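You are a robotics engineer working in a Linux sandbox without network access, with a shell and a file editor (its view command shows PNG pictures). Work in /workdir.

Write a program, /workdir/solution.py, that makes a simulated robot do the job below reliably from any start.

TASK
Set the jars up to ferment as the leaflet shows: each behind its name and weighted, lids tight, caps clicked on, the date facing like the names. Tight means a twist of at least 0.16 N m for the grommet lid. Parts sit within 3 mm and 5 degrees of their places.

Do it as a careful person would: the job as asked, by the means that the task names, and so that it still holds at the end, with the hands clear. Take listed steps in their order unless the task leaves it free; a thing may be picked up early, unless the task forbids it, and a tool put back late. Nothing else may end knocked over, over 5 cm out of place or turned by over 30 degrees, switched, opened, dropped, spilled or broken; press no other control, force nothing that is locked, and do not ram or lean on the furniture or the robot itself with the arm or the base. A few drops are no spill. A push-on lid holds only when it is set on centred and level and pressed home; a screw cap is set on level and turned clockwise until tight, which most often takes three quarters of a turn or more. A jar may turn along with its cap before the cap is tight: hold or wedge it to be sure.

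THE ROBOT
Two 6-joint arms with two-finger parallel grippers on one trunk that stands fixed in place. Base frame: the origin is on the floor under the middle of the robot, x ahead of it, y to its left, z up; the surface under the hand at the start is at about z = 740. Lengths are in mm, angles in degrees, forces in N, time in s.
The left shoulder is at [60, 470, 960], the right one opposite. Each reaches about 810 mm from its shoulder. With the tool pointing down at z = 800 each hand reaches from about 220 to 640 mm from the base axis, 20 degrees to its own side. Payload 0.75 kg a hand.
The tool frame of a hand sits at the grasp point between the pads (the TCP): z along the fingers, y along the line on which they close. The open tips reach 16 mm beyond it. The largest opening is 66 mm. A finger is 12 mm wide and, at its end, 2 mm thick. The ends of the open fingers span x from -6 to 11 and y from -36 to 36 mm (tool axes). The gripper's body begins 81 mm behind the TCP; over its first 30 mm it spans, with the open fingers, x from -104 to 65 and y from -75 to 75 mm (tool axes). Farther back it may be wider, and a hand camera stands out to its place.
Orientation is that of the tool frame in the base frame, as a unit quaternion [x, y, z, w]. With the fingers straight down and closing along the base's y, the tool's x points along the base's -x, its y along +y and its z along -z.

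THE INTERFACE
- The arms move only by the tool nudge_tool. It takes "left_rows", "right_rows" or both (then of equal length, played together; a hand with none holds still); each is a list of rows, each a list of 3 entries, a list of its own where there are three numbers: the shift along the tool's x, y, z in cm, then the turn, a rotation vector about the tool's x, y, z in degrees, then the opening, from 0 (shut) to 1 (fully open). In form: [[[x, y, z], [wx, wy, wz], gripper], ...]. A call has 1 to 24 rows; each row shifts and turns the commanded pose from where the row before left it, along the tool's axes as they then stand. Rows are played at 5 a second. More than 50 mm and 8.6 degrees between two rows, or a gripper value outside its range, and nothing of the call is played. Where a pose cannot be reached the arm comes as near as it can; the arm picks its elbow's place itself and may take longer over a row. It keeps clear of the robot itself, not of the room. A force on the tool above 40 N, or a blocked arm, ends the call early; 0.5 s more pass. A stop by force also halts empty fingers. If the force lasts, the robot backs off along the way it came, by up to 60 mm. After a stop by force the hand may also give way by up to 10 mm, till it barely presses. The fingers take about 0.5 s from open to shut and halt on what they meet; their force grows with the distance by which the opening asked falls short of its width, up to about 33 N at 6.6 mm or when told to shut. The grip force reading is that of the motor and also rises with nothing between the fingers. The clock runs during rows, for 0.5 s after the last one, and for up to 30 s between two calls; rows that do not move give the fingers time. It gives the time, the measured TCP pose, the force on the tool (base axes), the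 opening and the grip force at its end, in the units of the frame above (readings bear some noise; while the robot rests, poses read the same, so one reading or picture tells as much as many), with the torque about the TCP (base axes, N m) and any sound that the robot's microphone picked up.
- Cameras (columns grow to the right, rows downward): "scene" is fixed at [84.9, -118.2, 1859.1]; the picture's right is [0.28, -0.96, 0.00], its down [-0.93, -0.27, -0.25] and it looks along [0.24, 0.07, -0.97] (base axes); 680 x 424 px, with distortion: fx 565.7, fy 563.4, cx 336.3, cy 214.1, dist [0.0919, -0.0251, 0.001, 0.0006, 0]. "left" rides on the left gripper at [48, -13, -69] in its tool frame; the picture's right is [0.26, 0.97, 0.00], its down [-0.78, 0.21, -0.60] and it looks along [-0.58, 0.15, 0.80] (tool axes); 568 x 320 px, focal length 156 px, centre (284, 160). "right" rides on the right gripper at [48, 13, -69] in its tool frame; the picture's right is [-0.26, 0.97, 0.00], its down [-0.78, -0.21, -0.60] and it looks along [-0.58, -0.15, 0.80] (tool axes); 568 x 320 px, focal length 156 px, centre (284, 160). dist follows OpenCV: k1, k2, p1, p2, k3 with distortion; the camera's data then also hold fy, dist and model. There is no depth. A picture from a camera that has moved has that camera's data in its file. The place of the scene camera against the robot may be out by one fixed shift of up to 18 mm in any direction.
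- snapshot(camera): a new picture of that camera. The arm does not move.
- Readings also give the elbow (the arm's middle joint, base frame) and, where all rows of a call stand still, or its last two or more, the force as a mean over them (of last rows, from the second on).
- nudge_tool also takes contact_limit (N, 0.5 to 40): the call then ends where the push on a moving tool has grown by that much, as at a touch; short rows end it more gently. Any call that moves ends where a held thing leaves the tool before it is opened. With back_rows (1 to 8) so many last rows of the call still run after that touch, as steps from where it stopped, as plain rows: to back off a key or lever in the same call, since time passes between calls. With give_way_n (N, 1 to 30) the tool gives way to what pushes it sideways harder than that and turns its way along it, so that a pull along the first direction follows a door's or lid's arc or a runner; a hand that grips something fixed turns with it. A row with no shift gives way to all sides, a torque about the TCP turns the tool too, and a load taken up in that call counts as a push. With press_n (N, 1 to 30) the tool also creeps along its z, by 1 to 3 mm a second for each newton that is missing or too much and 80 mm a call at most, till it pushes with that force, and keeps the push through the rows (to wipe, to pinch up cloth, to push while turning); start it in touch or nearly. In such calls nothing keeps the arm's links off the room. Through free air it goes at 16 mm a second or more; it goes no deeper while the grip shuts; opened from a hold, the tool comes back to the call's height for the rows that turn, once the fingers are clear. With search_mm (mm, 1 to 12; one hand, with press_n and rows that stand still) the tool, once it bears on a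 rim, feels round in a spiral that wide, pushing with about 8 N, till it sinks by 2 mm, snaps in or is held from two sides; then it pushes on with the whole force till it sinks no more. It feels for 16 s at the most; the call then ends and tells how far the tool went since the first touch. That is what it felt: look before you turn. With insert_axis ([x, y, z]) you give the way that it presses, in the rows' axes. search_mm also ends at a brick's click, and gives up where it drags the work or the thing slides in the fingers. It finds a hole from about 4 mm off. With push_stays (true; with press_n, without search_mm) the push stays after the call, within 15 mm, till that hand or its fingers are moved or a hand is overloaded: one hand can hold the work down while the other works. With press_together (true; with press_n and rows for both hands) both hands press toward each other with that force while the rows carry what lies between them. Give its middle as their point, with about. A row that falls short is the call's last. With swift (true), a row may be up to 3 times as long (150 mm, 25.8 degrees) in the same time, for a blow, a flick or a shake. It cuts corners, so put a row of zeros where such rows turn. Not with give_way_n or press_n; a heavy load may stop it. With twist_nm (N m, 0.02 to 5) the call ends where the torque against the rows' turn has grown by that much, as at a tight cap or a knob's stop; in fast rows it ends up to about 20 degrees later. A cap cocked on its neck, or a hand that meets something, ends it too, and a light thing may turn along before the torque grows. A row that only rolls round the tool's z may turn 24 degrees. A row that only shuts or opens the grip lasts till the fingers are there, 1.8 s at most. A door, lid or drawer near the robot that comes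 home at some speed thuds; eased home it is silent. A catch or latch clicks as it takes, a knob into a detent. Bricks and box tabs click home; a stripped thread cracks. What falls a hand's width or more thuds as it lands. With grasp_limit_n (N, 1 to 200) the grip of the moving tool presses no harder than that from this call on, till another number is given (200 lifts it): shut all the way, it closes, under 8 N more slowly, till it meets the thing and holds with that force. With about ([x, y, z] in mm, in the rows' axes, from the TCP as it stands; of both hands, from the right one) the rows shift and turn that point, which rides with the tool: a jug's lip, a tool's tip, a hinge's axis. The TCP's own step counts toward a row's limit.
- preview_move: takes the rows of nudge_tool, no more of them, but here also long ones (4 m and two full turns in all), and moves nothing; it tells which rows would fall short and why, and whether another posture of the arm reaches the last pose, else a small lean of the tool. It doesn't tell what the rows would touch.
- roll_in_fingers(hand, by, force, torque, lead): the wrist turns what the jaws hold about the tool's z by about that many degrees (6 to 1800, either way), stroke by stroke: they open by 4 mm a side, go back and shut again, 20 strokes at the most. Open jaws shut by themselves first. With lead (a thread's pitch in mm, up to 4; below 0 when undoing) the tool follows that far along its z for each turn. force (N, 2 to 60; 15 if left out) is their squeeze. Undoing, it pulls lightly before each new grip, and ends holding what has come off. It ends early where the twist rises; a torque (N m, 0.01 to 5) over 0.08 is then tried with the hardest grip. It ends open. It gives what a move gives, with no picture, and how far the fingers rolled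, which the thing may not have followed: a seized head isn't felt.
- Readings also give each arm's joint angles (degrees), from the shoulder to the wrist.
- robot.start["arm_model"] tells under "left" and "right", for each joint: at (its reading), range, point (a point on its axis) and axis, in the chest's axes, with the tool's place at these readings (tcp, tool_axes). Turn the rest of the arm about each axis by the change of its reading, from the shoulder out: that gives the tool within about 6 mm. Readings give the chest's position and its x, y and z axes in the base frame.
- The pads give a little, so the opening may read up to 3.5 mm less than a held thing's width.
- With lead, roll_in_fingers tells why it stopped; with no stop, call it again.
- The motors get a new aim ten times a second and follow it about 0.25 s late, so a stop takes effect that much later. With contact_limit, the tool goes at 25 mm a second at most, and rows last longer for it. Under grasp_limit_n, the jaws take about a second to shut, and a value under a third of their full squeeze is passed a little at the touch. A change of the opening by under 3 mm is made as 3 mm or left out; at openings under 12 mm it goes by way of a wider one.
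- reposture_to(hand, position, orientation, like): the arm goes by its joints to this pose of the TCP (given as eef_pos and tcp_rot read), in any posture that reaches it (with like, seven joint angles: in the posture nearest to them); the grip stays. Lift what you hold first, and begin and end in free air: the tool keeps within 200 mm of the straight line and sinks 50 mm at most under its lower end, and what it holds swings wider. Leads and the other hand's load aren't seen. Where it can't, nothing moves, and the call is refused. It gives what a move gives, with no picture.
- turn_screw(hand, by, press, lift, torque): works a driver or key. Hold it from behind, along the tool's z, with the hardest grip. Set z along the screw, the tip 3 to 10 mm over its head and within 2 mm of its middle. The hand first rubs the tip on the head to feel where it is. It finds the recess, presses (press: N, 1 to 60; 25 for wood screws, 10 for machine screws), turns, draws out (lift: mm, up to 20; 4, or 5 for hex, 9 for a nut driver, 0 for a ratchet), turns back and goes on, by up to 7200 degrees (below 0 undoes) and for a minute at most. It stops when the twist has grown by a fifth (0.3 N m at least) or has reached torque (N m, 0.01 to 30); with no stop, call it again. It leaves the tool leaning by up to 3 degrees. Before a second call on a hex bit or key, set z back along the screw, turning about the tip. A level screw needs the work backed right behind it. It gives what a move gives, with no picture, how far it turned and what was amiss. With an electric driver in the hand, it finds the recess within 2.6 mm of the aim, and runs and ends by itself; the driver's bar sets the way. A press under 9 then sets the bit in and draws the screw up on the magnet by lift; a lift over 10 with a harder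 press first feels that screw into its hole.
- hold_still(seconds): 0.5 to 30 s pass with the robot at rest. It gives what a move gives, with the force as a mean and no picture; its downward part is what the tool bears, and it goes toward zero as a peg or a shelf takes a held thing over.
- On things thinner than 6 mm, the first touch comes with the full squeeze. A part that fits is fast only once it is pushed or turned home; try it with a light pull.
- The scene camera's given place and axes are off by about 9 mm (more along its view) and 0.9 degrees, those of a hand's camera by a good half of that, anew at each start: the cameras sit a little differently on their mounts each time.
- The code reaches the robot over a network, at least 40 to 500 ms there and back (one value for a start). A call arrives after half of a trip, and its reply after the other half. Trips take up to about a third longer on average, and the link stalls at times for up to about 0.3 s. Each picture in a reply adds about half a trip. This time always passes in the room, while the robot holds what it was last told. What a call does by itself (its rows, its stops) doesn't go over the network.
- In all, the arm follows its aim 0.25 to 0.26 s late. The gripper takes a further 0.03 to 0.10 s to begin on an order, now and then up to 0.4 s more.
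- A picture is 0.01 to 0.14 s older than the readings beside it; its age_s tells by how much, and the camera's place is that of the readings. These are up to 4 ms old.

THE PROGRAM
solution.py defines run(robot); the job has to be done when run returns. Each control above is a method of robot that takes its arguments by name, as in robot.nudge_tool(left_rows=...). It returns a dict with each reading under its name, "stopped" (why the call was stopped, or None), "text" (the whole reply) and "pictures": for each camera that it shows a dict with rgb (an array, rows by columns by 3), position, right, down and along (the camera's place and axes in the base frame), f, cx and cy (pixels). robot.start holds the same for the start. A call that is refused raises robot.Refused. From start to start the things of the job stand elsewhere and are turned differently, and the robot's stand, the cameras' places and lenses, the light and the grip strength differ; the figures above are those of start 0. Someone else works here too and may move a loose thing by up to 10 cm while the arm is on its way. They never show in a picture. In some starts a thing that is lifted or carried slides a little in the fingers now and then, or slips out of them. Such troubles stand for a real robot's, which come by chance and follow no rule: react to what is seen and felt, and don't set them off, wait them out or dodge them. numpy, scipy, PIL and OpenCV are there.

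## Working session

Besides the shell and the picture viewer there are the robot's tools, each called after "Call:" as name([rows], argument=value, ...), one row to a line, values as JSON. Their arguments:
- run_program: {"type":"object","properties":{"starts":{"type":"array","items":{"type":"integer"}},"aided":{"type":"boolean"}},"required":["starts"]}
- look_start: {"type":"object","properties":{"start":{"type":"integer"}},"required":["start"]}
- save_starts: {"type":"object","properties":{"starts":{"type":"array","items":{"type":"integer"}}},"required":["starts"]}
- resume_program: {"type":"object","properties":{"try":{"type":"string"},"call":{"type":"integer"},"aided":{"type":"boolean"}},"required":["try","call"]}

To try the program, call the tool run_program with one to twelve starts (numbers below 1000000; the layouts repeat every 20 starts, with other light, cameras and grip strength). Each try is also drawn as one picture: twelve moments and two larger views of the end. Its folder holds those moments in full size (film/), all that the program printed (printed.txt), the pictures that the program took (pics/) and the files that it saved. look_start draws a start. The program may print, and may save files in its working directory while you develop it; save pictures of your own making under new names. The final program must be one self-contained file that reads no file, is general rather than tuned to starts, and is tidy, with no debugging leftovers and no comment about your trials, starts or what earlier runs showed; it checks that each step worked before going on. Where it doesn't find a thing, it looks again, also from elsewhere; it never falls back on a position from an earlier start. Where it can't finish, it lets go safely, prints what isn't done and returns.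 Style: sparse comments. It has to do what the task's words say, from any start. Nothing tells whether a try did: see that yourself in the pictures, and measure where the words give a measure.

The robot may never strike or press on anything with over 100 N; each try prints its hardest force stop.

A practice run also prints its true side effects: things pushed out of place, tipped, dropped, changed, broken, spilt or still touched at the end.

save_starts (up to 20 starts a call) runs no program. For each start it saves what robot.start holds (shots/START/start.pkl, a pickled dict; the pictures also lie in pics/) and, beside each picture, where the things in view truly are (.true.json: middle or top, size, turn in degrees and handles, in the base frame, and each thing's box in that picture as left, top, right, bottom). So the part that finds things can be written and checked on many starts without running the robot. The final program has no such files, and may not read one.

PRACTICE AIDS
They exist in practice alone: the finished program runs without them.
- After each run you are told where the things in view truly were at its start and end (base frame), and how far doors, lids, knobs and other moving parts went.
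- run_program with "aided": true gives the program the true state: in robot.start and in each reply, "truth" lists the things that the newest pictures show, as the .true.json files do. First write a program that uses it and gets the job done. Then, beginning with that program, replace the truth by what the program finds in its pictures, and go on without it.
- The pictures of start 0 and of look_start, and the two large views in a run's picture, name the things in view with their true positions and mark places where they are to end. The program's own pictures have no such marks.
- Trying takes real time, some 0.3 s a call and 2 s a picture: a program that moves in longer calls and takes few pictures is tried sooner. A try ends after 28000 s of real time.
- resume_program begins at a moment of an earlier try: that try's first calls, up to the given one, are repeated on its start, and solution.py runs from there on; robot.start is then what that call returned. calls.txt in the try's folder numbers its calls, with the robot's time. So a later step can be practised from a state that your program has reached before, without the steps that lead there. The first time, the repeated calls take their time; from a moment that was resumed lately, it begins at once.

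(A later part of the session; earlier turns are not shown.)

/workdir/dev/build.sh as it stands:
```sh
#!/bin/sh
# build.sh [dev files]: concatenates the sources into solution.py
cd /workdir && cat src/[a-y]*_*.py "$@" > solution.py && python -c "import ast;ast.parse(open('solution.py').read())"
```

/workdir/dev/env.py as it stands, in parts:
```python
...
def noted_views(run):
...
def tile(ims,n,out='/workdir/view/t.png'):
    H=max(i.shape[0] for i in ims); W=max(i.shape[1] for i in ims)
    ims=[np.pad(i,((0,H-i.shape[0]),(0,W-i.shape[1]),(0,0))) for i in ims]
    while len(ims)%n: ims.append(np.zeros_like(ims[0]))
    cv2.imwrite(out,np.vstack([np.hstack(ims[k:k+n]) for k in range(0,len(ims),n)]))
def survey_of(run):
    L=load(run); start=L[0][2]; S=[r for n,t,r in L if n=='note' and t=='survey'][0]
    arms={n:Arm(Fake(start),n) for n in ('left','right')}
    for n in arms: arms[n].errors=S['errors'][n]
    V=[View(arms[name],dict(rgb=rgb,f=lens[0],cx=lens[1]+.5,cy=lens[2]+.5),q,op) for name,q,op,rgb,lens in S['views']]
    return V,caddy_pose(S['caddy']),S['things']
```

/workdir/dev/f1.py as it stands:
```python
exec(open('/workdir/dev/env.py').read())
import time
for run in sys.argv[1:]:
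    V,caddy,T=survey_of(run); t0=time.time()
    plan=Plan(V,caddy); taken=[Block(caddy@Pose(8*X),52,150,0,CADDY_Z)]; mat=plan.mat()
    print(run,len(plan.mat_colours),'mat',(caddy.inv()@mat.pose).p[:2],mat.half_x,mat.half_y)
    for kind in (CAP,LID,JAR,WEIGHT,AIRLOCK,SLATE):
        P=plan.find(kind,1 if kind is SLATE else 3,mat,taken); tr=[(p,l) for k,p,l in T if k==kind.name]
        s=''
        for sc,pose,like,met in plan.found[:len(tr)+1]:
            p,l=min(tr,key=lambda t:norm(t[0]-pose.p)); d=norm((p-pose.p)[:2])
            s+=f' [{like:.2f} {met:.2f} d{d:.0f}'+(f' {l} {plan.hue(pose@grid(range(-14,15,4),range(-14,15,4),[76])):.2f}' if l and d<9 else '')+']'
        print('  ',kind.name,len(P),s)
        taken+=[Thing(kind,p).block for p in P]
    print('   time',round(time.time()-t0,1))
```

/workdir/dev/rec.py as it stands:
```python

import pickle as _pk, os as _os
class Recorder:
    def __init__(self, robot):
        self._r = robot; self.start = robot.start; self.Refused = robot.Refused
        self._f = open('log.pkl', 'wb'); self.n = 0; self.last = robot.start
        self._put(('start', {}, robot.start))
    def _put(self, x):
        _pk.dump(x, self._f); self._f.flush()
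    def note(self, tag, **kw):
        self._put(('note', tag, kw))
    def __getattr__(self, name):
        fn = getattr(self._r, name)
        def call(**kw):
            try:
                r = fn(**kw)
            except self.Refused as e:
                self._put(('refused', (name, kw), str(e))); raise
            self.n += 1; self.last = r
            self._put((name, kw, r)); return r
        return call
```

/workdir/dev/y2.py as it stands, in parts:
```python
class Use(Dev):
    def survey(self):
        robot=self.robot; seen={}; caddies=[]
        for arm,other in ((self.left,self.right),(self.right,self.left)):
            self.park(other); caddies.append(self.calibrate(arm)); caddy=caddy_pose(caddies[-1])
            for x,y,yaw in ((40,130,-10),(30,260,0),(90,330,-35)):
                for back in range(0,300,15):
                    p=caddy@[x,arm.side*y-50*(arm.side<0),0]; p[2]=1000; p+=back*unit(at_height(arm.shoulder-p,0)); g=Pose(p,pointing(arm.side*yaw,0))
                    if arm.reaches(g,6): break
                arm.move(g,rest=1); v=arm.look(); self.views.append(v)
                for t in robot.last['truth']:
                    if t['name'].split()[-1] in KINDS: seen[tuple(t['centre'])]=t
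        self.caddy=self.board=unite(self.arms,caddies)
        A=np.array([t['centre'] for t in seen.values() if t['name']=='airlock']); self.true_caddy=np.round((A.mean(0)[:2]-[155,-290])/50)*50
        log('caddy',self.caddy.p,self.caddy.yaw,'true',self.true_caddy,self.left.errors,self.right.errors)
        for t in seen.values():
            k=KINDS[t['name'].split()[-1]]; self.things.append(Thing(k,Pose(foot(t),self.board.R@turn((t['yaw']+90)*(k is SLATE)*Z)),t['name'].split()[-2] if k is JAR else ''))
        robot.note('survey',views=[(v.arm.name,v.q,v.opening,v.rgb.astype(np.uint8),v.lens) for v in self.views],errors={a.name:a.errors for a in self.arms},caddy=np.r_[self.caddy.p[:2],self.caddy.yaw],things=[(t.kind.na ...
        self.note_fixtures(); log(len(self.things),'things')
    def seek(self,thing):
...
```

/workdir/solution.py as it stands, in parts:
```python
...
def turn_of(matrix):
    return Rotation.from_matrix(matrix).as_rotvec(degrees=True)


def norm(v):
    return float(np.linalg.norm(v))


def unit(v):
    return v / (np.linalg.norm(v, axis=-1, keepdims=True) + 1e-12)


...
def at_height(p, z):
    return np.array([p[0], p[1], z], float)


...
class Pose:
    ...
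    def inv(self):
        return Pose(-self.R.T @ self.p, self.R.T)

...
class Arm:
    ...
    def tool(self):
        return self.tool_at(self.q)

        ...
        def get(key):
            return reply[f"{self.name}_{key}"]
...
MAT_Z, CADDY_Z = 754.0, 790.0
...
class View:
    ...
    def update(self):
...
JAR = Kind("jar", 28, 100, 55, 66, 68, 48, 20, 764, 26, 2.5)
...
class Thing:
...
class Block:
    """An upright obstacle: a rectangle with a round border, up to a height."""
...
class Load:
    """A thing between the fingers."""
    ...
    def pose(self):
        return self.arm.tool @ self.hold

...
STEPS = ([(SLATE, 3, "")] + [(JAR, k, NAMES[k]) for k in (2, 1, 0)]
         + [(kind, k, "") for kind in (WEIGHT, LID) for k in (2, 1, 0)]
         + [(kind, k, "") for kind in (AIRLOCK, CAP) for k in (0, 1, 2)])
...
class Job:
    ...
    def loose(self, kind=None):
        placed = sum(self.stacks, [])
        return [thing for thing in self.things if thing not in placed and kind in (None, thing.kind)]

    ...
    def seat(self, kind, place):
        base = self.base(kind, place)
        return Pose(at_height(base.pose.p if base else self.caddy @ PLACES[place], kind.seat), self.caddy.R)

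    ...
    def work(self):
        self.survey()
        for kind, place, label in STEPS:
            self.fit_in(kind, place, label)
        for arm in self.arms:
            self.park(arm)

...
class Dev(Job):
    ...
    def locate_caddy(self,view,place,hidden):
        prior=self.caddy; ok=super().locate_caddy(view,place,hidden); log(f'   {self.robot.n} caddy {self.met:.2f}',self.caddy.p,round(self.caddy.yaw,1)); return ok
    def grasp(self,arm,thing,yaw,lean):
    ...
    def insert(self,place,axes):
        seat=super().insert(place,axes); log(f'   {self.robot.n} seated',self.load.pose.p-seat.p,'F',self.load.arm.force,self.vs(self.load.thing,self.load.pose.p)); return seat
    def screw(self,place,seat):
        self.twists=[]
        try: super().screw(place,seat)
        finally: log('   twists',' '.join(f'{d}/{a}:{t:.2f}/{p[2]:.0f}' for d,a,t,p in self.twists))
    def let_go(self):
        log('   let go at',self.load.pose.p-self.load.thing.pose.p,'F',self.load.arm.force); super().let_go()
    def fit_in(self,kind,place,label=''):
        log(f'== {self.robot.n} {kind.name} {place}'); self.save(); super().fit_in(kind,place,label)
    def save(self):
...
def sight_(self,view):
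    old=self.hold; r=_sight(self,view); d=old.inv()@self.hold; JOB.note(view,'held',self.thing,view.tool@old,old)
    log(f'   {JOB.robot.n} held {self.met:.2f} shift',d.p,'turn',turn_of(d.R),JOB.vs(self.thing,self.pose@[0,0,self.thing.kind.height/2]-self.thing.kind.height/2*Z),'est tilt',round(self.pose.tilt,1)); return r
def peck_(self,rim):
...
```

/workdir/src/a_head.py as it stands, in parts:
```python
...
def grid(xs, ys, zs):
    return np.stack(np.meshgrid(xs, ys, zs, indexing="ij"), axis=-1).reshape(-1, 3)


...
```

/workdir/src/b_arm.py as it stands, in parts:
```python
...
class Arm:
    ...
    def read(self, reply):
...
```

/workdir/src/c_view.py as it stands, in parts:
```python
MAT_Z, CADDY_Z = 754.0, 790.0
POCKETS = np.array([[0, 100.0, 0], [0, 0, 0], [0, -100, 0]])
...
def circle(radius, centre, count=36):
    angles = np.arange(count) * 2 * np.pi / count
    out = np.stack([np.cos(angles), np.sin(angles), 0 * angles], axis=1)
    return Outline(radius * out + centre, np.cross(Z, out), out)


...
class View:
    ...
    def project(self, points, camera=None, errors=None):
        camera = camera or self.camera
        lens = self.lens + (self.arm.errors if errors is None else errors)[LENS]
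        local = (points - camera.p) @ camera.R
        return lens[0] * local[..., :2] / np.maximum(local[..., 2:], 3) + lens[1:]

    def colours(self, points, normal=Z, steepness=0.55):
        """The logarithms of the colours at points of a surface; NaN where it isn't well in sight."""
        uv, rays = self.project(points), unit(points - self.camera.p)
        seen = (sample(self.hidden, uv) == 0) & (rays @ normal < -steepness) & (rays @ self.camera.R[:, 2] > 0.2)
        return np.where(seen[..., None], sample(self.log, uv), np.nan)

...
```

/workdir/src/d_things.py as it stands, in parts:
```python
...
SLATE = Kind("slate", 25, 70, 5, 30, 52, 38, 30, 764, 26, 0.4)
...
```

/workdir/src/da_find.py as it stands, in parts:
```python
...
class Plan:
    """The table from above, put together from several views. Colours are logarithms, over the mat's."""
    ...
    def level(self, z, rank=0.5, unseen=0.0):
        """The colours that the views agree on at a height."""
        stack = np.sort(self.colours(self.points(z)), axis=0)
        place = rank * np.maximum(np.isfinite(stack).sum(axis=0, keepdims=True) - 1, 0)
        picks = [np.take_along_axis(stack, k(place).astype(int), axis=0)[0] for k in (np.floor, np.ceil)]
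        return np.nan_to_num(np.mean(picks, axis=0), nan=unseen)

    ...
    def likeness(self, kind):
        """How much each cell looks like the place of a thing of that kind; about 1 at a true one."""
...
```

```bash
cd /workdir && cat > dev/y1.py <<'EOF'


import time as _time, traceback as _tb, builtins as _bi
KINDS={k.name:k for k in COUNTS}
_log=open('log.txt','w')
def log(*a): _bi.print(*a,file=_log,flush=True)
def print(*a): log('  !!',JOB.robot.n,*a); _bi.print(JOB.robot.n,*a)
def foot(t): return JOB.G@(np.array(t['centre'])-KINDS[t['name'].split()[-1]].height/2*Z)
def tname(t): return t.kind.name+('' if t.place is None else str(t.place))
class Dev(Job):
    def __init__(self,robot):
        super().__init__(robot); self.robot=robot; self.twists=[]; self.G=None; self.seen={}
    def truth(self,kind,near):
        T=[t for t in self.robot.last.get('truth') or [] if t['name'].endswith(kind.name)]
        return min(T,key=lambda t:norm(foot(t)-near),default=None) if self.G else None
    def vs(self,thing,p):
        t=self.truth(thing.kind,p)
        return f"e-t {p-foot(t)} tilt {t.get('tilt')}" if t else ''
    def note(self,view,tag,thing,prior,hold=None):
        self.robot.note('view',name=tag,kind=thing.kind.name,label=thing.place,c=prior.p,R=prior.R,arm=view.arm.name,errors=view.arm.errors.copy(),q=view.q,opening=view.opening,hold=hold and (hold.p,hold.R),load=self.load and (self.load.thing.kind.name,self.load.hold.p,self.load.hold.R))
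    def view_from(self,arm,pose):
        v=super().view_from(arm,pose)
        for t in self.robot.last.get('truth') or []: self.seen[tuple(t['centre'])]=t
        self.robot.note('view',name='over',kind='',arm=arm.name,errors=arm.errors.copy(),q=v.q,opening=v.opening)
        return v
    def take_stock(self,views):
        ok=super().take_stock(views); self.board=self.caddy; T=list(self.seen.values())
        A=np.array([t['centre'] for t in T if t['name']=='airlock']); self.true_caddy=None
        if len(A):
            self.true_caddy=np.round((A.mean(0)[:2]-[155,-290])/50)*50; self.G=self.board@Pose(np.array([*self.true_caddy,CADDY_Z])).inv()
        log('caddy',self.caddy.p,round(self.caddy.yaw,1),'true',self.true_caddy,'mat',self.mat.half_x,self.mat.half_y,self.arms[0].errors,self.arms[1].errors)
        if self.G: log('found',' '.join(f"{t.kind.name}:{min(norm(foot(u)-t.pose.p) for u in T if u['name'].endswith(t.kind.name)):.1f}" for t in self.things),[round(t.hue,2) for t in self.loose(JAR)])
        self.robot.note('survey',views=[(v.arm.name,v.q,v.opening,v.rgb.astype(np.uint8),v.lens) for v in views],errors={a.name:a.errors for a in self.arms},caddy=np.r_[self.caddy.p[:2],self.caddy.yaw],
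            things=[(t['name'].split()[-1],foot(t),t['name'].split()[-2] if 'jar' in t['name'] else '') for t in T if t['name'].split()[-1] in KINDS])
        return ok
    def read_names(self):
        try: super().read_names()
        finally: log('names',np.array(self.hues)*10,[(t.place,t.pose.p) for t in self.loose(JAR)])
    def seek(self,thing):
        old=thing.pose.p; log(f'  SEEK {self.robot.n}',tname(thing),old)
        try: super().seek(thing)
        finally: log('  ->',thing.pose.p,self.vs(thing,thing.pose.p))
    def locate(self,view,thing,reach,hidden=None):
        prior=thing.pose; ok=super().locate(view,thing,reach,hidden); self.note(view,'locate',thing,prior)
        log(f'   {self.robot.n} locate {tname(thing)} {self.met:.2f} moved',(thing.pose.p-prior.p)[:2],self.vs(thing,thing.pose.p)); return ok
    def locate_caddy(self,view,place,hidden):
        ok=super().locate_caddy(view,place,hidden); log(f'   {self.robot.n} caddy {self.met:.2f}',(self.caddy.p-self.board.p)[:2],round(self.caddy.yaw-self.board.yaw,1)); return ok
    def grasp(self,yaw,lean):
        log(f'  {self.robot.n} grasp {tname(self.thing)} {self.arm.name} lean {lean} at',self.thing.pose.p,'to',self.leg.place.p,'trim',self.arm.trim)
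        load=super().grasp(yaw,lean); log('   hold',load.hold.p,'open',self.arm.opening); return load
    def insert(self,place,axes):
        super().insert(place,axes); log(f'   {self.robot.n} seated',self.load.pose.p-self.thing.pose.p,'F',self.arm.force,self.vs(self.thing,self.load.pose.p))
    def screw(self):
        self.twists=[]
        try: super().screw()
        finally: log('   twists',' '.join(f'{d}/{a}:{t:.2f}/{p[2]:.0f}' for d,a,t,p in self.twists))
    def release(self):
        log('   let go at',self.load.pose.p-self.thing.pose.p,'F',self.arm.force); super().release()
    def fit_in(self,kind,place):
        log(f'== {self.robot.n} {kind.name} {place}'); self.save(); super().fit_in(kind,place)
    def save(self):
        B=lambda b:(b.pose.p,b.pose.R,b.half_x,b.half_y,b.radius,b.top)
        self.robot.note('state',n=self.robot.n,true_caddy=self.true_caddy,caddy=(self.caddy.p,self.caddy.R),board=(self.board.p,self.board.R),fixtures=[B(b) for b in self.fixtures],mat=B(self.mat),
            things=[(t.kind.name,t.pose.p,t.pose.R,t.hue,t.place) for t in self.things],stacks=[[self.things.index(t) for t in s] for s in self.stacks],arms=[{k:v for k,v in a.__dict__.items() if k not in('robot','reply')} for a in self.arms])
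    def restore(self):
        S=_pk.loads(STATE); B=lambda b:Block(Pose(*b[:2]),*b[2:]); self.caddy=Pose(*S['caddy']); self.board=Pose(*S['board']); self.fixtures=[B(b) for b in S['fixtures']]; self.mat=B(S['mat'])
        self.things=[Thing(KINDS[k],Pose(p,R),h,l) for k,p,R,h,l in S['things']]; self.stacks=[[self.things[k] for k in s] for s in S['stacks']]
        for a,d in zip(self.arms,S['arms']): a.__dict__.update(d)
        self.true_caddy=S['true_caddy']; self.robot.n=S['n']; del STEPS[:sum(map(len,self.stacks))]
        if self.true_caddy is not None: self.G=self.board@Pose(np.array([*self.true_caddy,CADDY_Z])).inv()
        self.survey=lambda:None
_sight,_peck,_steer=Load.sight,Load.peck,Load.steer
def sight_(self,view):
    old=self.hold; r=_sight(self,view); d=old.inv()@self.hold; JOB.note(view,'held',self.thing,view.tool@old,old)
    log(f'   {JOB.robot.n} held {self.met:.2f} shift',d.p,'turn',turn_of(d.R),JOB.vs(self.thing,self.pose@[0,0,self.thing.kind.height/2]-self.thing.kind.height/2*Z),'est',round(self.pose.tilt,1)); return r
def peck_(self,rim):
    r=_peck(self,rim); out=unit(at_height(rim.p-self.arm.shoulder,0)); e=self.pose.p-rim.p; log('    peck',r,np.array([e@out,e@np.cross(Z,out),e[2]]),'F',self.arm.force[2],'push',self.arm.push[2]); return r
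def steer_(self,seat,force):
    _steer(self,seat,force); log('    press',force,self.pose.p-seat.p,self.arm.force,self.arm.snapped)
Load.sight,Load.peck,Load.steer=sight_,peck_,steer_
def run(robot):
    global JOB
    np.set_printoptions(precision=1,suppress=True,linewidth=200); t0=_time.time()
    JOB=job=Dev(Recorder(robot))
    if 'STATE' in globals(): job.restore()
    if 'LAST' in globals(): del STEPS[LAST:]
    try: job.work(); log('DONE')
    except Exception as e: log(_tb.format_exc()[-900:]); print('FAILED',repr(e)[:150])
    log('real',round(_time.time()-t0),'calls',job.robot.n)
EOF
echo "LAST=1" > dev/y2.py; dev/build.sh dev/rec.py dev/y1.py dev/y2.py; python -m pyflakes solution.py 2>/dev/null | head
```

```text
(no output)
```

Call:
run_program(starts=[22,33,35,36], aided=true)

```text
start 22: the program ran to its end; ended at 110 s after 63 calls; force stops 0; side effects: none; picture: runs/021_start22/film.png
truly, at the start (base frame, mm): chili jar middle [499.0, 194.0, 804.0], turned -155.0 degrees; glass weight middle [340.0, 270.0, 765.0], turned -90.0 degrees; airlock middle [505.0, -320.0, 791.0], turned -90.0 degrees; mustard green jar middle [485.0, 95.0, 804.0], turned -90.0 degrees; glass weight middle [340.0, 190.0, 765.0], turned -90.0 degrees; airlock middle [505.0, -390.0, 791.0], turned -90.0 degrees; carrot jar middle [485.0, 275.0, 804.0], turned -90.0 degrees; glass weight middle [340.0, 110.0, 765.0], turned -90.0 degrees; airlock middle [505.0, -460.0, 791.0], turned -90.0 degrees; date slate middle [400.0, -355.0, 789.0], turned -90.0 degrees; grommet lid middle [495.0, 0.0, 767.0], turned -90.0 degrees; dust cap middle [310.0, -309.0, 760.0], turned 31.0 degrees; grommet lid middle [508.0, -98.0, 767.0], turned -15.0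 degrees; dust cap middle [305.0, -395.0, 760.0], turned -90.0 degrees; grommet lid middle [480.0, -214.0, 767.0], turned -41.0 degrees; dust cap middle [305.0, -470.0, 760.0], turned -90.0 degrees
truly, at the end (base frame, mm): chili jar middle [499.0, 194.0, 804.0], turned -155.0 degrees; glass weight middle [340.0, 270.0, 765.0], turned -90.0 degrees; airlock middle [505.0, -320.0, 791.0], turned -90.0 degrees; mustard green jar middle [485.0, 95.0, 804.0], turned -90.0 degrees; glass weight middle [340.0, 190.0, 765.0], turned -90.0 degrees; airlock middle [505.0, -390.0, 791.0], turned -90.0 degrees; carrot jar middle [485.0, 275.0, 804.0], turned -90.0 degrees; glass weight middle [340.0, 110.0, 765.0], turned -90.0 degrees; airlock middle [505.0, -460.0, 791.0], turned -90.0 degrees; date slate middle [400.0, -355.0, 789.0], turned -90.0 degrees; grommet lid middle [495.0, 0.0, 767.0], turned -90.0 degrees; dust cap middle [310.0, -309.0, 760.0], turned 31.0 degrees; grommet lid middle [508.0, -98.0, 767.0], turned -15.0 degrees; dust cap middle [305.0, -395.0, 760.0], turned -90.0 degrees; grommet lid middle [480.0, -214.0, 767.0], turned -41.0 degrees; dust cap middle [305.0, -470.0, 760.0], turned -90.0 degrees
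63 FAILED Trouble('the names could not be read')

start 33: the program ran to its end; ended at 175 s after 106 calls; force stops 0; side effects: none; picture: runs/021_start33/film.png
truly, at the start (base frame, mm): chili jar middle [535.0, 335.0, 804.0], turned -90.0 degrees; glass weight middle [390.0, 406.0, 765.0], turned 55.0 degrees; airlock middle [555.0, -170.0, 791.0], turned -90.0 degrees; mustard green jar middle [535.0, 245.0, 804.0], turned -90.0 degrees; glass weight middle [390.0, 340.0, 765.0], turned -90.0 degrees; airlock middle [555.0, -240.0, 791.0], turned -90.0 degrees; carrot jar middle [535.0, 425.0, 804.0], turned -90.0 degrees; glass weight middle [405.0, 241.0, 765.0], turned 20.0 degrees; airlock middle [555.0, -310.0, 791.0], turned -90.0 degrees; date slate middle [450.0, -205.0, 789.0], turned -90.0 degrees; grommet lid middle [525.0, 131.0, 767.0], turned 32.0 degrees; dust cap middle [355.0, -170.0, 760.0], turned -90.0 degrees; grommet lid middle [536.0, 38.0, 767.0], turned 103.0 degrees; dust cap middle [355.0, -245.0, 760.0], turned -90.0 degrees; grommet lid middle [545.0, -50.0, 767.0], turned -90.0 degrees; dust cap middle [355.0, -320.0, 760.0], turned -90.0 degrees
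truly, at the end (base frame, mm): chili jar middle [535.0, 335.0, 804.0], turned -90.0 degrees; glass weight middle [390.0, 406.0, 765.0], turned 55.0 degrees; airlock middle [555.0, -170.0, 791.0], turned -90.0 degrees; mustard green jar middle [535.0, 245.0, 804.0], turned -90.0 degrees; glass weight middle [390.0, 340.0, 765.0], turned -90.0 degrees; airlock middle [555.0, -240.0, 791.0], turned -90.0 degrees; carrot jar middle [535.0, 425.0, 804.0], turned -90.0 degrees; glass weight middle [405.0, 241.0, 765.0], turned 20.0 degrees; airlock middle [555.0, -310.0, 791.0], turned -90.0 degrees; date slate middle [450.0, -205.0, 789.0], turned -90.0 degrees; grommet lid middle [525.0, 131.0, 767.0], turned 32.0 degrees; dust cap middle [355.0, -170.0, 760.0], turned -90.0 degrees; grommet lid middle [536.0, 38.0, 767.0], turned 103.0 degrees; dust cap middle [355.0, -245.0, 760.0], turned -90.0 degrees; grommet lid middle [545.0, -50.0, 767.0], turned -90.0 degrees; dust cap middle [355.0, -320.0, 760.0], turned -90.0 degrees
106 FAILED Trouble('not all parts were found')

start 35: the program ran to its end; ended at 96 s after 63 calls; force stops 0; side effects: none; picture: runs/021_start35/film.png
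truly, at the start (base frame, mm): chili jar middle [535.0, 185.0, 804.0], turned -90.0 degrees; glass weight middle [407.0, 286.0, 765.0], turned -111.0 degrees; airlock middle [555.0, -320.0, 791.0], turned -90.0 degrees; mustard green jar middle [520.0, 105.0, 804.0], turned 105.0 degrees; glass weight middle [390.0, 190.0, 765.0], turned -90.0 degrees; airlock middle [555.0, -390.0, 791.0], turned -90.0 degrees; carrot jar middle [535.0, 275.0, 804.0], turned -90.0 degrees; glass weight middle [383.0, 91.0, 765.0], turned 147.0 degrees; airlock middle [555.0, -460.0, 791.0], turned -90.0 degrees; date slate middle [450.0, -355.0, 789.0], turned -90.0 degrees; grommet lid middle [545.0, 0.0, 767.0], turned -90.0 degrees; dust cap middle [371.0, -307.0, 760.0], turned 146.0 degrees; grommet lid middle [534.0, -79.0, 767.0], turned 8.0 degrees; dust cap middle [355.0, -395.0, 760.0], turned -90.0 degrees; grommet lid middle [550.0, -223.0, 767.0], turned 22.0 degrees; dust cap middle [363.0, -496.0, 760.0], turned -61.0 degrees
truly, at the end (base frame, mm): chili jar middle [535.0, 185.0, 804.0], turned -90.0 degrees; glass weight middle [407.0, 286.0, 765.0], turned -111.0 degrees; airlock middle [555.0, -320.0, 791.0], turned -90.0 degrees; mustard green jar middle [520.0, 105.0, 804.0], turned 105.0 degrees; glass weight middle [390.0, 190.0, 765.0], turned -90.0 degrees; airlock middle [555.0, -390.0, 791.0], turned -90.0 degrees; carrot jar middle [535.0, 275.0, 804.0], turned -90.0 degrees; glass weight middle [383.0, 91.0, 765.0], turned 147.0 degrees; airlock middle [555.0, -460.0, 791.0], turned -90.0 degrees; date slate middle [450.0, -355.0, 789.0], turned -90.0 degrees; grommet lid middle [545.0, 0.0, 767.0], turned -90.0 degrees; dust cap middle [371.0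, -307.0, 760.0], turned 146.0 degrees; grommet lid middle [534.0, -79.0, 767.0], turned 8.0 degrees; dust cap middle [355.0, -395.0, 760.0], turned -90.0 degrees; grommet lid middle [550.0, -223.0, 767.0], turned 22.0 degrees; dust cap middle [363.0, -496.0, 760.0], turned -61.0 degrees
63 FAILED Trouble('the names could not be read')

start 36: the program ran to its end; ended at 170 s after 108 calls; force stops 0; side effects: none; picture: runs/021_start36/film.png
truly, at the start (base frame, mm): chili jar middle [435.0, 185.0, 804.0], turned -90.0 degrees; glass weight middle [290.0, 270.0, 765.0], turned -90.0 degrees; airlock middle [455.0, -320.0, 791.0], turned -90.0 degrees; mustard green jar middle [435.0, 95.0, 804.0], turned -90.0 degrees; glass weight middle [290.0, 190.0, 765.0], turned -90.0 degrees; airlock middle [455.0, -390.0, 791.0], turned -90.0 degrees; carrot jar middle [435.0, 275.0, 804.0], turned -90.0 degrees; glass weight middle [290.0, 110.0, 765.0], turned -90.0 degrees; airlock middle [455.0, -460.0, 791.0], turned -90.0 degrees; date slate middle [350.0, -355.0, 789.0], turned -90.0 degrees; grommet lid middle [463.0, -19.0, 767.0], turned -128.0 degrees; dust cap middle [255.0, -320.0, 760.0], turned -90.0 degrees; grommet lid middle [462.0, -149.0, 767.0], turned -54.0 degrees; dust cap middle [255.0, -395.0, 760.0], turned -90.0 degrees; grommet lid middle [448.0, -253.0, 767.0], turned -28.0 degrees; dust cap middle [258.0, -486.0, 760.0], turned 45.0 degrees
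truly, at the end (base frame, mm): chili jar middle [435.0, 185.0, 804.0], turned -90.0 degrees; glass weight middle [290.0, 270.0, 765.0], turned -90.0 degrees; airlock middle [455.0, -320.0, 791.0], turned -90.0 degrees; mustard green jar middle [435.0, 95.0, 804.0], turned -90.0 degrees; glass weight middle [290.0, 190.0, 765.0], turned -90.0 degrees; airlock middle [455.0, -390.0, 791.0], turned -90.0 degrees; carrot jar middle [435.0, 275.0, 804.0], turned -90.0 degrees; glass weight middle [290.0, 110.0, 765.0], turned -90.0 degrees; airlock middle [455.0, -460.0, 791.0], turned -90.0 degrees; date slate middle [350.0, -355.0, 789.0], turned -90.0 degrees; grommet lid middle [463.0, -19.0, 767.0], turned -128.0 degrees; dust cap middle [255.0, -320.0, 760.0], turned -90.0 degrees; grommet lid middle [462.0, -149.0, 767.0], turned -54.0 degrees; dust cap middle [255.0, -395.0, 760.0], turned -90.0 degrees; grommet lid middle [448.0, -253.0, 767.0], turned -28.0 degrees; dust cap middle [258.0, -486.0, 760.0], turned 45.0 degrees
108 FAILED Trouble('not all parts were found')
```

```bash
cd /workdir; for s in 22 33 35 36; do grep -E "^(found|names|real)" runs/021_start$s/log.txt | cut -c1-260; done; python dev/f1.py 021_start33 021_start36; cat > dev/w8.py <<'EOF'
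exec(open('/workdir/dev/env.py').read())
ims=[]
for run in sys.argv[1:]:
    start,V=noted_views(run); _,caddy,T=survey_of(run)
    for v in V[-3:-1]:
        im=np.ascontiguousarray(v.rgb[...,::-1].astype(np.uint8))
        for k in POCKETS:
            P=caddy@(NAME_PLATE+k)
            for p in v.project(P)[[0,7,-8,-1]]: cv2.circle(im,tuple(np.int32(p.round())),1,(0,255,255),-1)
            c=v.colours(P,-caddy.R[:,0],.2); print(np.isnan(c).mean(),np.nanmedian(c[:,1]-c[:,0]),end=' | ')
        print(); ims.append(im)
tile(ims,2)
EOF
python dev/w8.py 021_start22 021_start35 2>/dev/null
```

```text
found cap:1.2 cap:0.9 cap:0.6 lid:1.4 lid:1.4 lid:2.4 jar:1.8 jar:2.0 jar:0.8 weight:0.6 weight:0.6 weight:0.8 airlock:0.3 airlock:0.2 airlock:0.0 slate:0.3 [np.float32(-0.74), np.float32(-0.47), np.float32(-0.06)]
names [-3.9  0.2 -3.8] [(None, array([496. , 197.5, 754. ])), (None, array([481.6, 278.2, 754. ])), (None, array([481.2,  97.3, 754. ]))]
real 100 calls 63
found cap:0.9 cap:1.3 cap:1.1 lid:1.6 lid:1.1 lid:1.0 weight:0.4 airlock:1.5 airlock:1.2 airlock:1.5 slate:0.3 []
found cap:0.9 cap:1.3 cap:1.1 lid:1.6 lid:1.5 lid:1.1 weight:0.4 airlock:1.6 airlock:1.2 airlock:0.9 slate:0.6 []
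found cap:0.7 cap:1.3 cap:0.7 lid:1.6 lid:1.5 lid:1.2 weight:0.4 airlock:0.9 airlock:1.1 airlock:1.2 slate:0.6 []
real 155 calls 106
found cap:0.4 cap:0.7 cap:0.8 lid:1.5 lid:1.3 lid:0.9 jar:0.6 jar:0.2 jar:0.8 weight:0.3 weight:0.3 weight:0.6 airlock:1.2 airlock:0.6 airlock:0.8 slate:1.2 [np.float32(-0.69), np.float32(-0.47), np.float32(-0.07)]
names [-4.3 -0.2 -4.3] [(None, array([539.5, 184.8, 754. ])), (None, array([539.4, 274.7, 754. ])), (None, array([524.4, 104.5, 754. ]))]
real 91 calls 63
found cap:1.5 cap:0.8 cap:1.5 lid:1.1 lid:1.1 lid:1.2 jar:0.3 jar:1.6 jar:0.8 weight:0.5 weight:0.9 weight:0.2 airlock:0.7 airlock:0.7 airlock:0.7 [np.float32(-0.68), np.float32(-0.4), np.float32(-0.07)]
found cap:1.6 cap:1.0 cap:1.2 lid:1.1 lid:1.1 lid:1.7 jar:0.3 jar:1.5 jar:0.8 weight:0.5 weight:0.5 weight:0.9 airlock:0.7 airlock:1.0 airlock:0.7 [np.float32(-0.68), np.float32(-0.44), np.float32(-0.07)]
found cap:1.1 cap:1.6 cap:1.2 lid:1.1 lid:1.1 lid:1.7 jar:0.3 jar:1.3 jar:0.8 weight:0.5 weight:0.5 weight:0.3 airlock:0.7 airlock:0.9 airlock:0.7 [np.float32(-0.66), np.float32(-0.43), np.float32(-0.07)]
real 158 calls 108
021_start33 11 mat [ 47. -30.] 157.0 388.0
   cap 3  [1.00 0.96 d1] [0.98 0.96 d1] [0.98 0.88 d1]
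   lid 3  [0.99 0.88 d2] [0.98 0.80 d1] [0.93 0.76 d1]
   jar 0  [0.35 0.35 d471] [0.35 0.33 d426] [0.32 0.34 d549] [0.65 0.00 d339]
   weight 1  [0.72 0.86 d0] [0.50 0.00 d199] [0.37 0.00 d10]
   airlock 3  [0.95 0.88 d2] [1.01 0.82 d1] [0.99 0.82 d1] [0.44 0.29 d114]
   slate 1  [0.97 0.99 d0] [1.00 0.00 d274]
   time 2.3
021_start36 22 mat [49.  0.] 157.0 418.0
   cap 3  [0.99 0.99 d2] [0.97 1.00 d1] [0.94 0.98 d1]
   lid 3  [0.96 0.97 d1] [0.98 0.94 d1] [0.95 0.92 d1]
   jar 3  [1.09 0.78 d0 chili -0.68] [0.80 0.65 d2 carrot -0.40] [0.73 0.66 d1 green -0.07] [0.32 0.44 d453]
   weight 3  [0.92 1.00 d0] [0.85 0.96 d1] [0.82 1.00 d0]
   airlock 3  [1.05 0.90 d1] [1.29 0.89 d1] [0.94 0.87 d1] [0.59 0.38 d92]
   slate 0  [1.00 0.26 d198] [1.00 0.00 d185]
   time 3.3
0.0 -0.39120698 | 0.0 0.014624119 | 0.0 -0.38497734 | 
0.4411764705882353 -0.3858528 | 0.0 0.01792574 | 0.0 -0.37260628 | 
0.0 -0.41175628 | 0.0 -0.018553019 | 0.0 -0.42891216 | 
0.8602941176470589 -0.66702056 | 0.0 -0.0072746277 | 0.0 -0.42531705 | 
```

View /workdir/view/t.png

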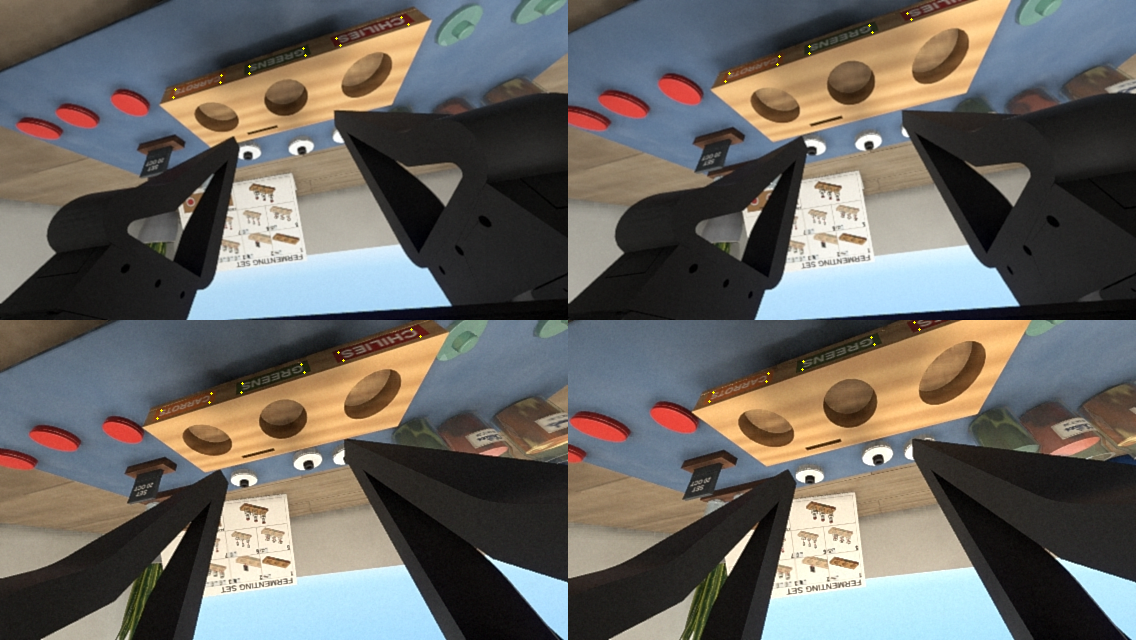

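```bash
cd /workdir && cat > dev/w9.py <<'EOF'
exec(open('/workdir/dev/env.py').read())
V,caddy,T=survey_of('021_start33')
ims=[V[k].rgb[...,::-1].astype(np.uint8) for k in (0,8,11)]
for k in (0,8,11,19): 
    c=V[k].colours(caddy@grid([70,80],np.arange(-140,141,20),[-36])); print(k,np.nanmedian(np.exp(c)-12,0))
V,caddy,T=survey_of('021_start36'); plan=Plan(V,caddy)
def show(a): return cv2.resize(np.clip(a[::-1,::-1]*200,0,255).astype(np.uint8),None,fx=1.18,fy=1.18)
ims+=[V[19].rgb[...,::-1].astype(np.uint8),show(np.exp(plan.level(MAT_Z+60,.7))[...,::-1]*[.7,.55,.42]),show(np.dstack([plan.likeness(SLATE)]*3))]
tile(ims,3)
EOF
python dev/w9.py
```

```text
0 [191.21 140.02  92.7 ]
8 [79.7  83.85 91.18]
11 [183.6  137.46  90.76]
19 [72.25 79.26 87.86]
```

View /workdir/view/t.png

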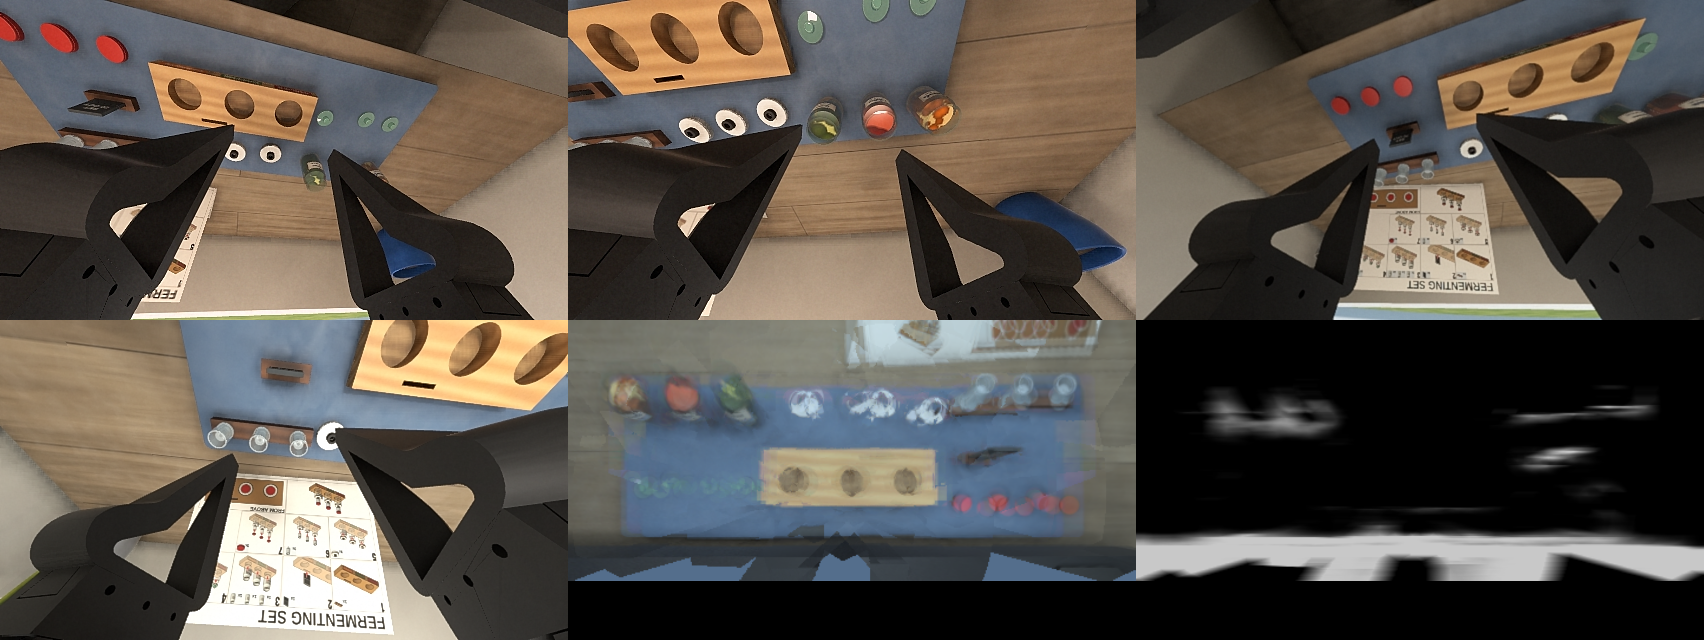

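Call:
save_starts(starts=[40,41,42,43,44,45,46,47,48,49,50,51,52,53,54,55,56,57,58,59])

```text
shots/40: start.pkl, pics/000_scene.true.json, pics/000_right.true.json, pics/000_left.true.json
shots/41: start.pkl, pics/000_scene.true.json, pics/000_right.true.json, pics/000_left.true.json
shots/42: start.pkl, pics/000_scene.true.json, pics/000_right.true.json, pics/000_left.true.json
shots/43: start.pkl, pics/000_scene.true.json, pics/000_right.true.json, pics/000_left.true.json
shots/44: start.pkl, pics/000_scene.true.json, pics/000_right.true.json, pics/000_left.true.json
shots/45: start.pkl, pics/000_scene.true.json, pics/000_right.true.json, pics/000_left.true.json
shots/46: start.pkl, pics/000_scene.true.json, pics/000_right.true.json, pics/000_left.true.json
shots/47: start.pkl, pics/000_scene.true.json, pics/000_right.true.json, pics/000_left.true.json
shots/48: start.pkl, pics/000_scene.true.json, pics/000_right.true.json, pics/000_left.true.json
shots/49: start.pkl, pics/000_scene.true.json, pics/000_right.true.json, pics/000_left.true.json
shots/50: start.pkl, pics/000_scene.true.json, pics/000_right.true.json, pics/000_left.true.json
shots/51: start.pkl, pics/000_scene.true.json, pics/000_right.true.json, pics/000_left.true.json
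shots/52: start.pkl, pics/000_scene.true.json, pics/000_right.true.json, pics/000_left.true.json
shots/53: start.pkl, pics/000_scene.true.json, pics/000_right.true.json, pics/000_left.true.json
shots/54: start.pkl, pics/000_scene.true.json, pics/000_right.true.json, pics/000_left.true.json
shots/55: start.pkl, pics/000_scene.true.json, pics/000_right.true.json, pics/000_left.true.json
shots/56: start.pkl, pics/000_scene.true.json, pics/000_right.true.json, pics/000_left.true.json
shots/57: start.pkl, pics/000_scene.true.json, pics/000_right.true.json, pics/000_left.true.json
shots/58: start.pkl, pics/000_scene.true.json, pics/000_right.true.json, pics/000_left.true.json
shots/59: start.pkl, pics/000_scene.true.json, pics/000_right.true.json, pics/000_left.true.json
```

Call:
save_starts(starts=[60,61,62,63,64,65,66,67,68,69,70,71,72,73,74,75,76,77,78,79])

```text
shots/60: start.pkl, pics/000_scene.true.json, pics/000_right.true.json, pics/000_left.true.json
shots/61: start.pkl, pics/000_scene.true.json, pics/000_right.true.json, pics/000_left.true.json
shots/62: start.pkl, pics/000_scene.true.json, pics/000_right.true.json, pics/000_left.true.json
shots/63: start.pkl, pics/000_scene.true.json, pics/000_right.true.json, pics/000_left.true.json
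shots/64: start.pkl, pics/000_scene.true.json, pics/000_right.true.json, pics/000_left.true.json
shots/65: start.pkl, pics/000_scene.true.json, pics/000_right.true.json, pics/000_left.true.json
shots/66: start.pkl, pics/000_scene.true.json, pics/000_right.true.json, pics/000_left.true.json
shots/67: start.pkl, pics/000_scene.true.json, pics/000_right.true.json, pics/000_left.true.json
shots/68: start.pkl, pics/000_scene.true.json, pics/000_right.true.json, pics/000_left.true.json
shots/69: start.pkl, pics/000_scene.true.json, pics/000_right.true.json, pics/000_left.true.json
shots/70: start.pkl, pics/000_scene.true.json, pics/000_right.true.json, pics/000_left.true.json
shots/71: start.pkl, pics/000_scene.true.json, pics/000_right.true.json, pics/000_left.true.json
shots/72: start.pkl, pics/000_scene.true.json, pics/000_right.true.json, pics/000_left.true.json
shots/73: start.pkl, pics/000_scene.true.json, pics/000_right.true.json, pics/000_left.true.json
shots/74: start.pkl, pics/000_scene.true.json, pics/000_right.true.json, pics/000_left.true.json
shots/75: start.pkl, pics/000_scene.true.json, pics/000_right.true.json, pics/000_left.true.json
shots/76: start.pkl, pics/000_scene.true.json, pics/000_right.true.json, pics/000_left.true.json
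shots/77: start.pkl, pics/000_scene.true.json, pics/000_right.true.json, pics/000_left.true.json
shots/78: start.pkl, pics/000_scene.true.json, pics/000_right.true.json, pics/000_left.true.json
shots/79: start.pkl, pics/000_scene.true.json, pics/000_right.true.json, pics/000_left.true.json
```

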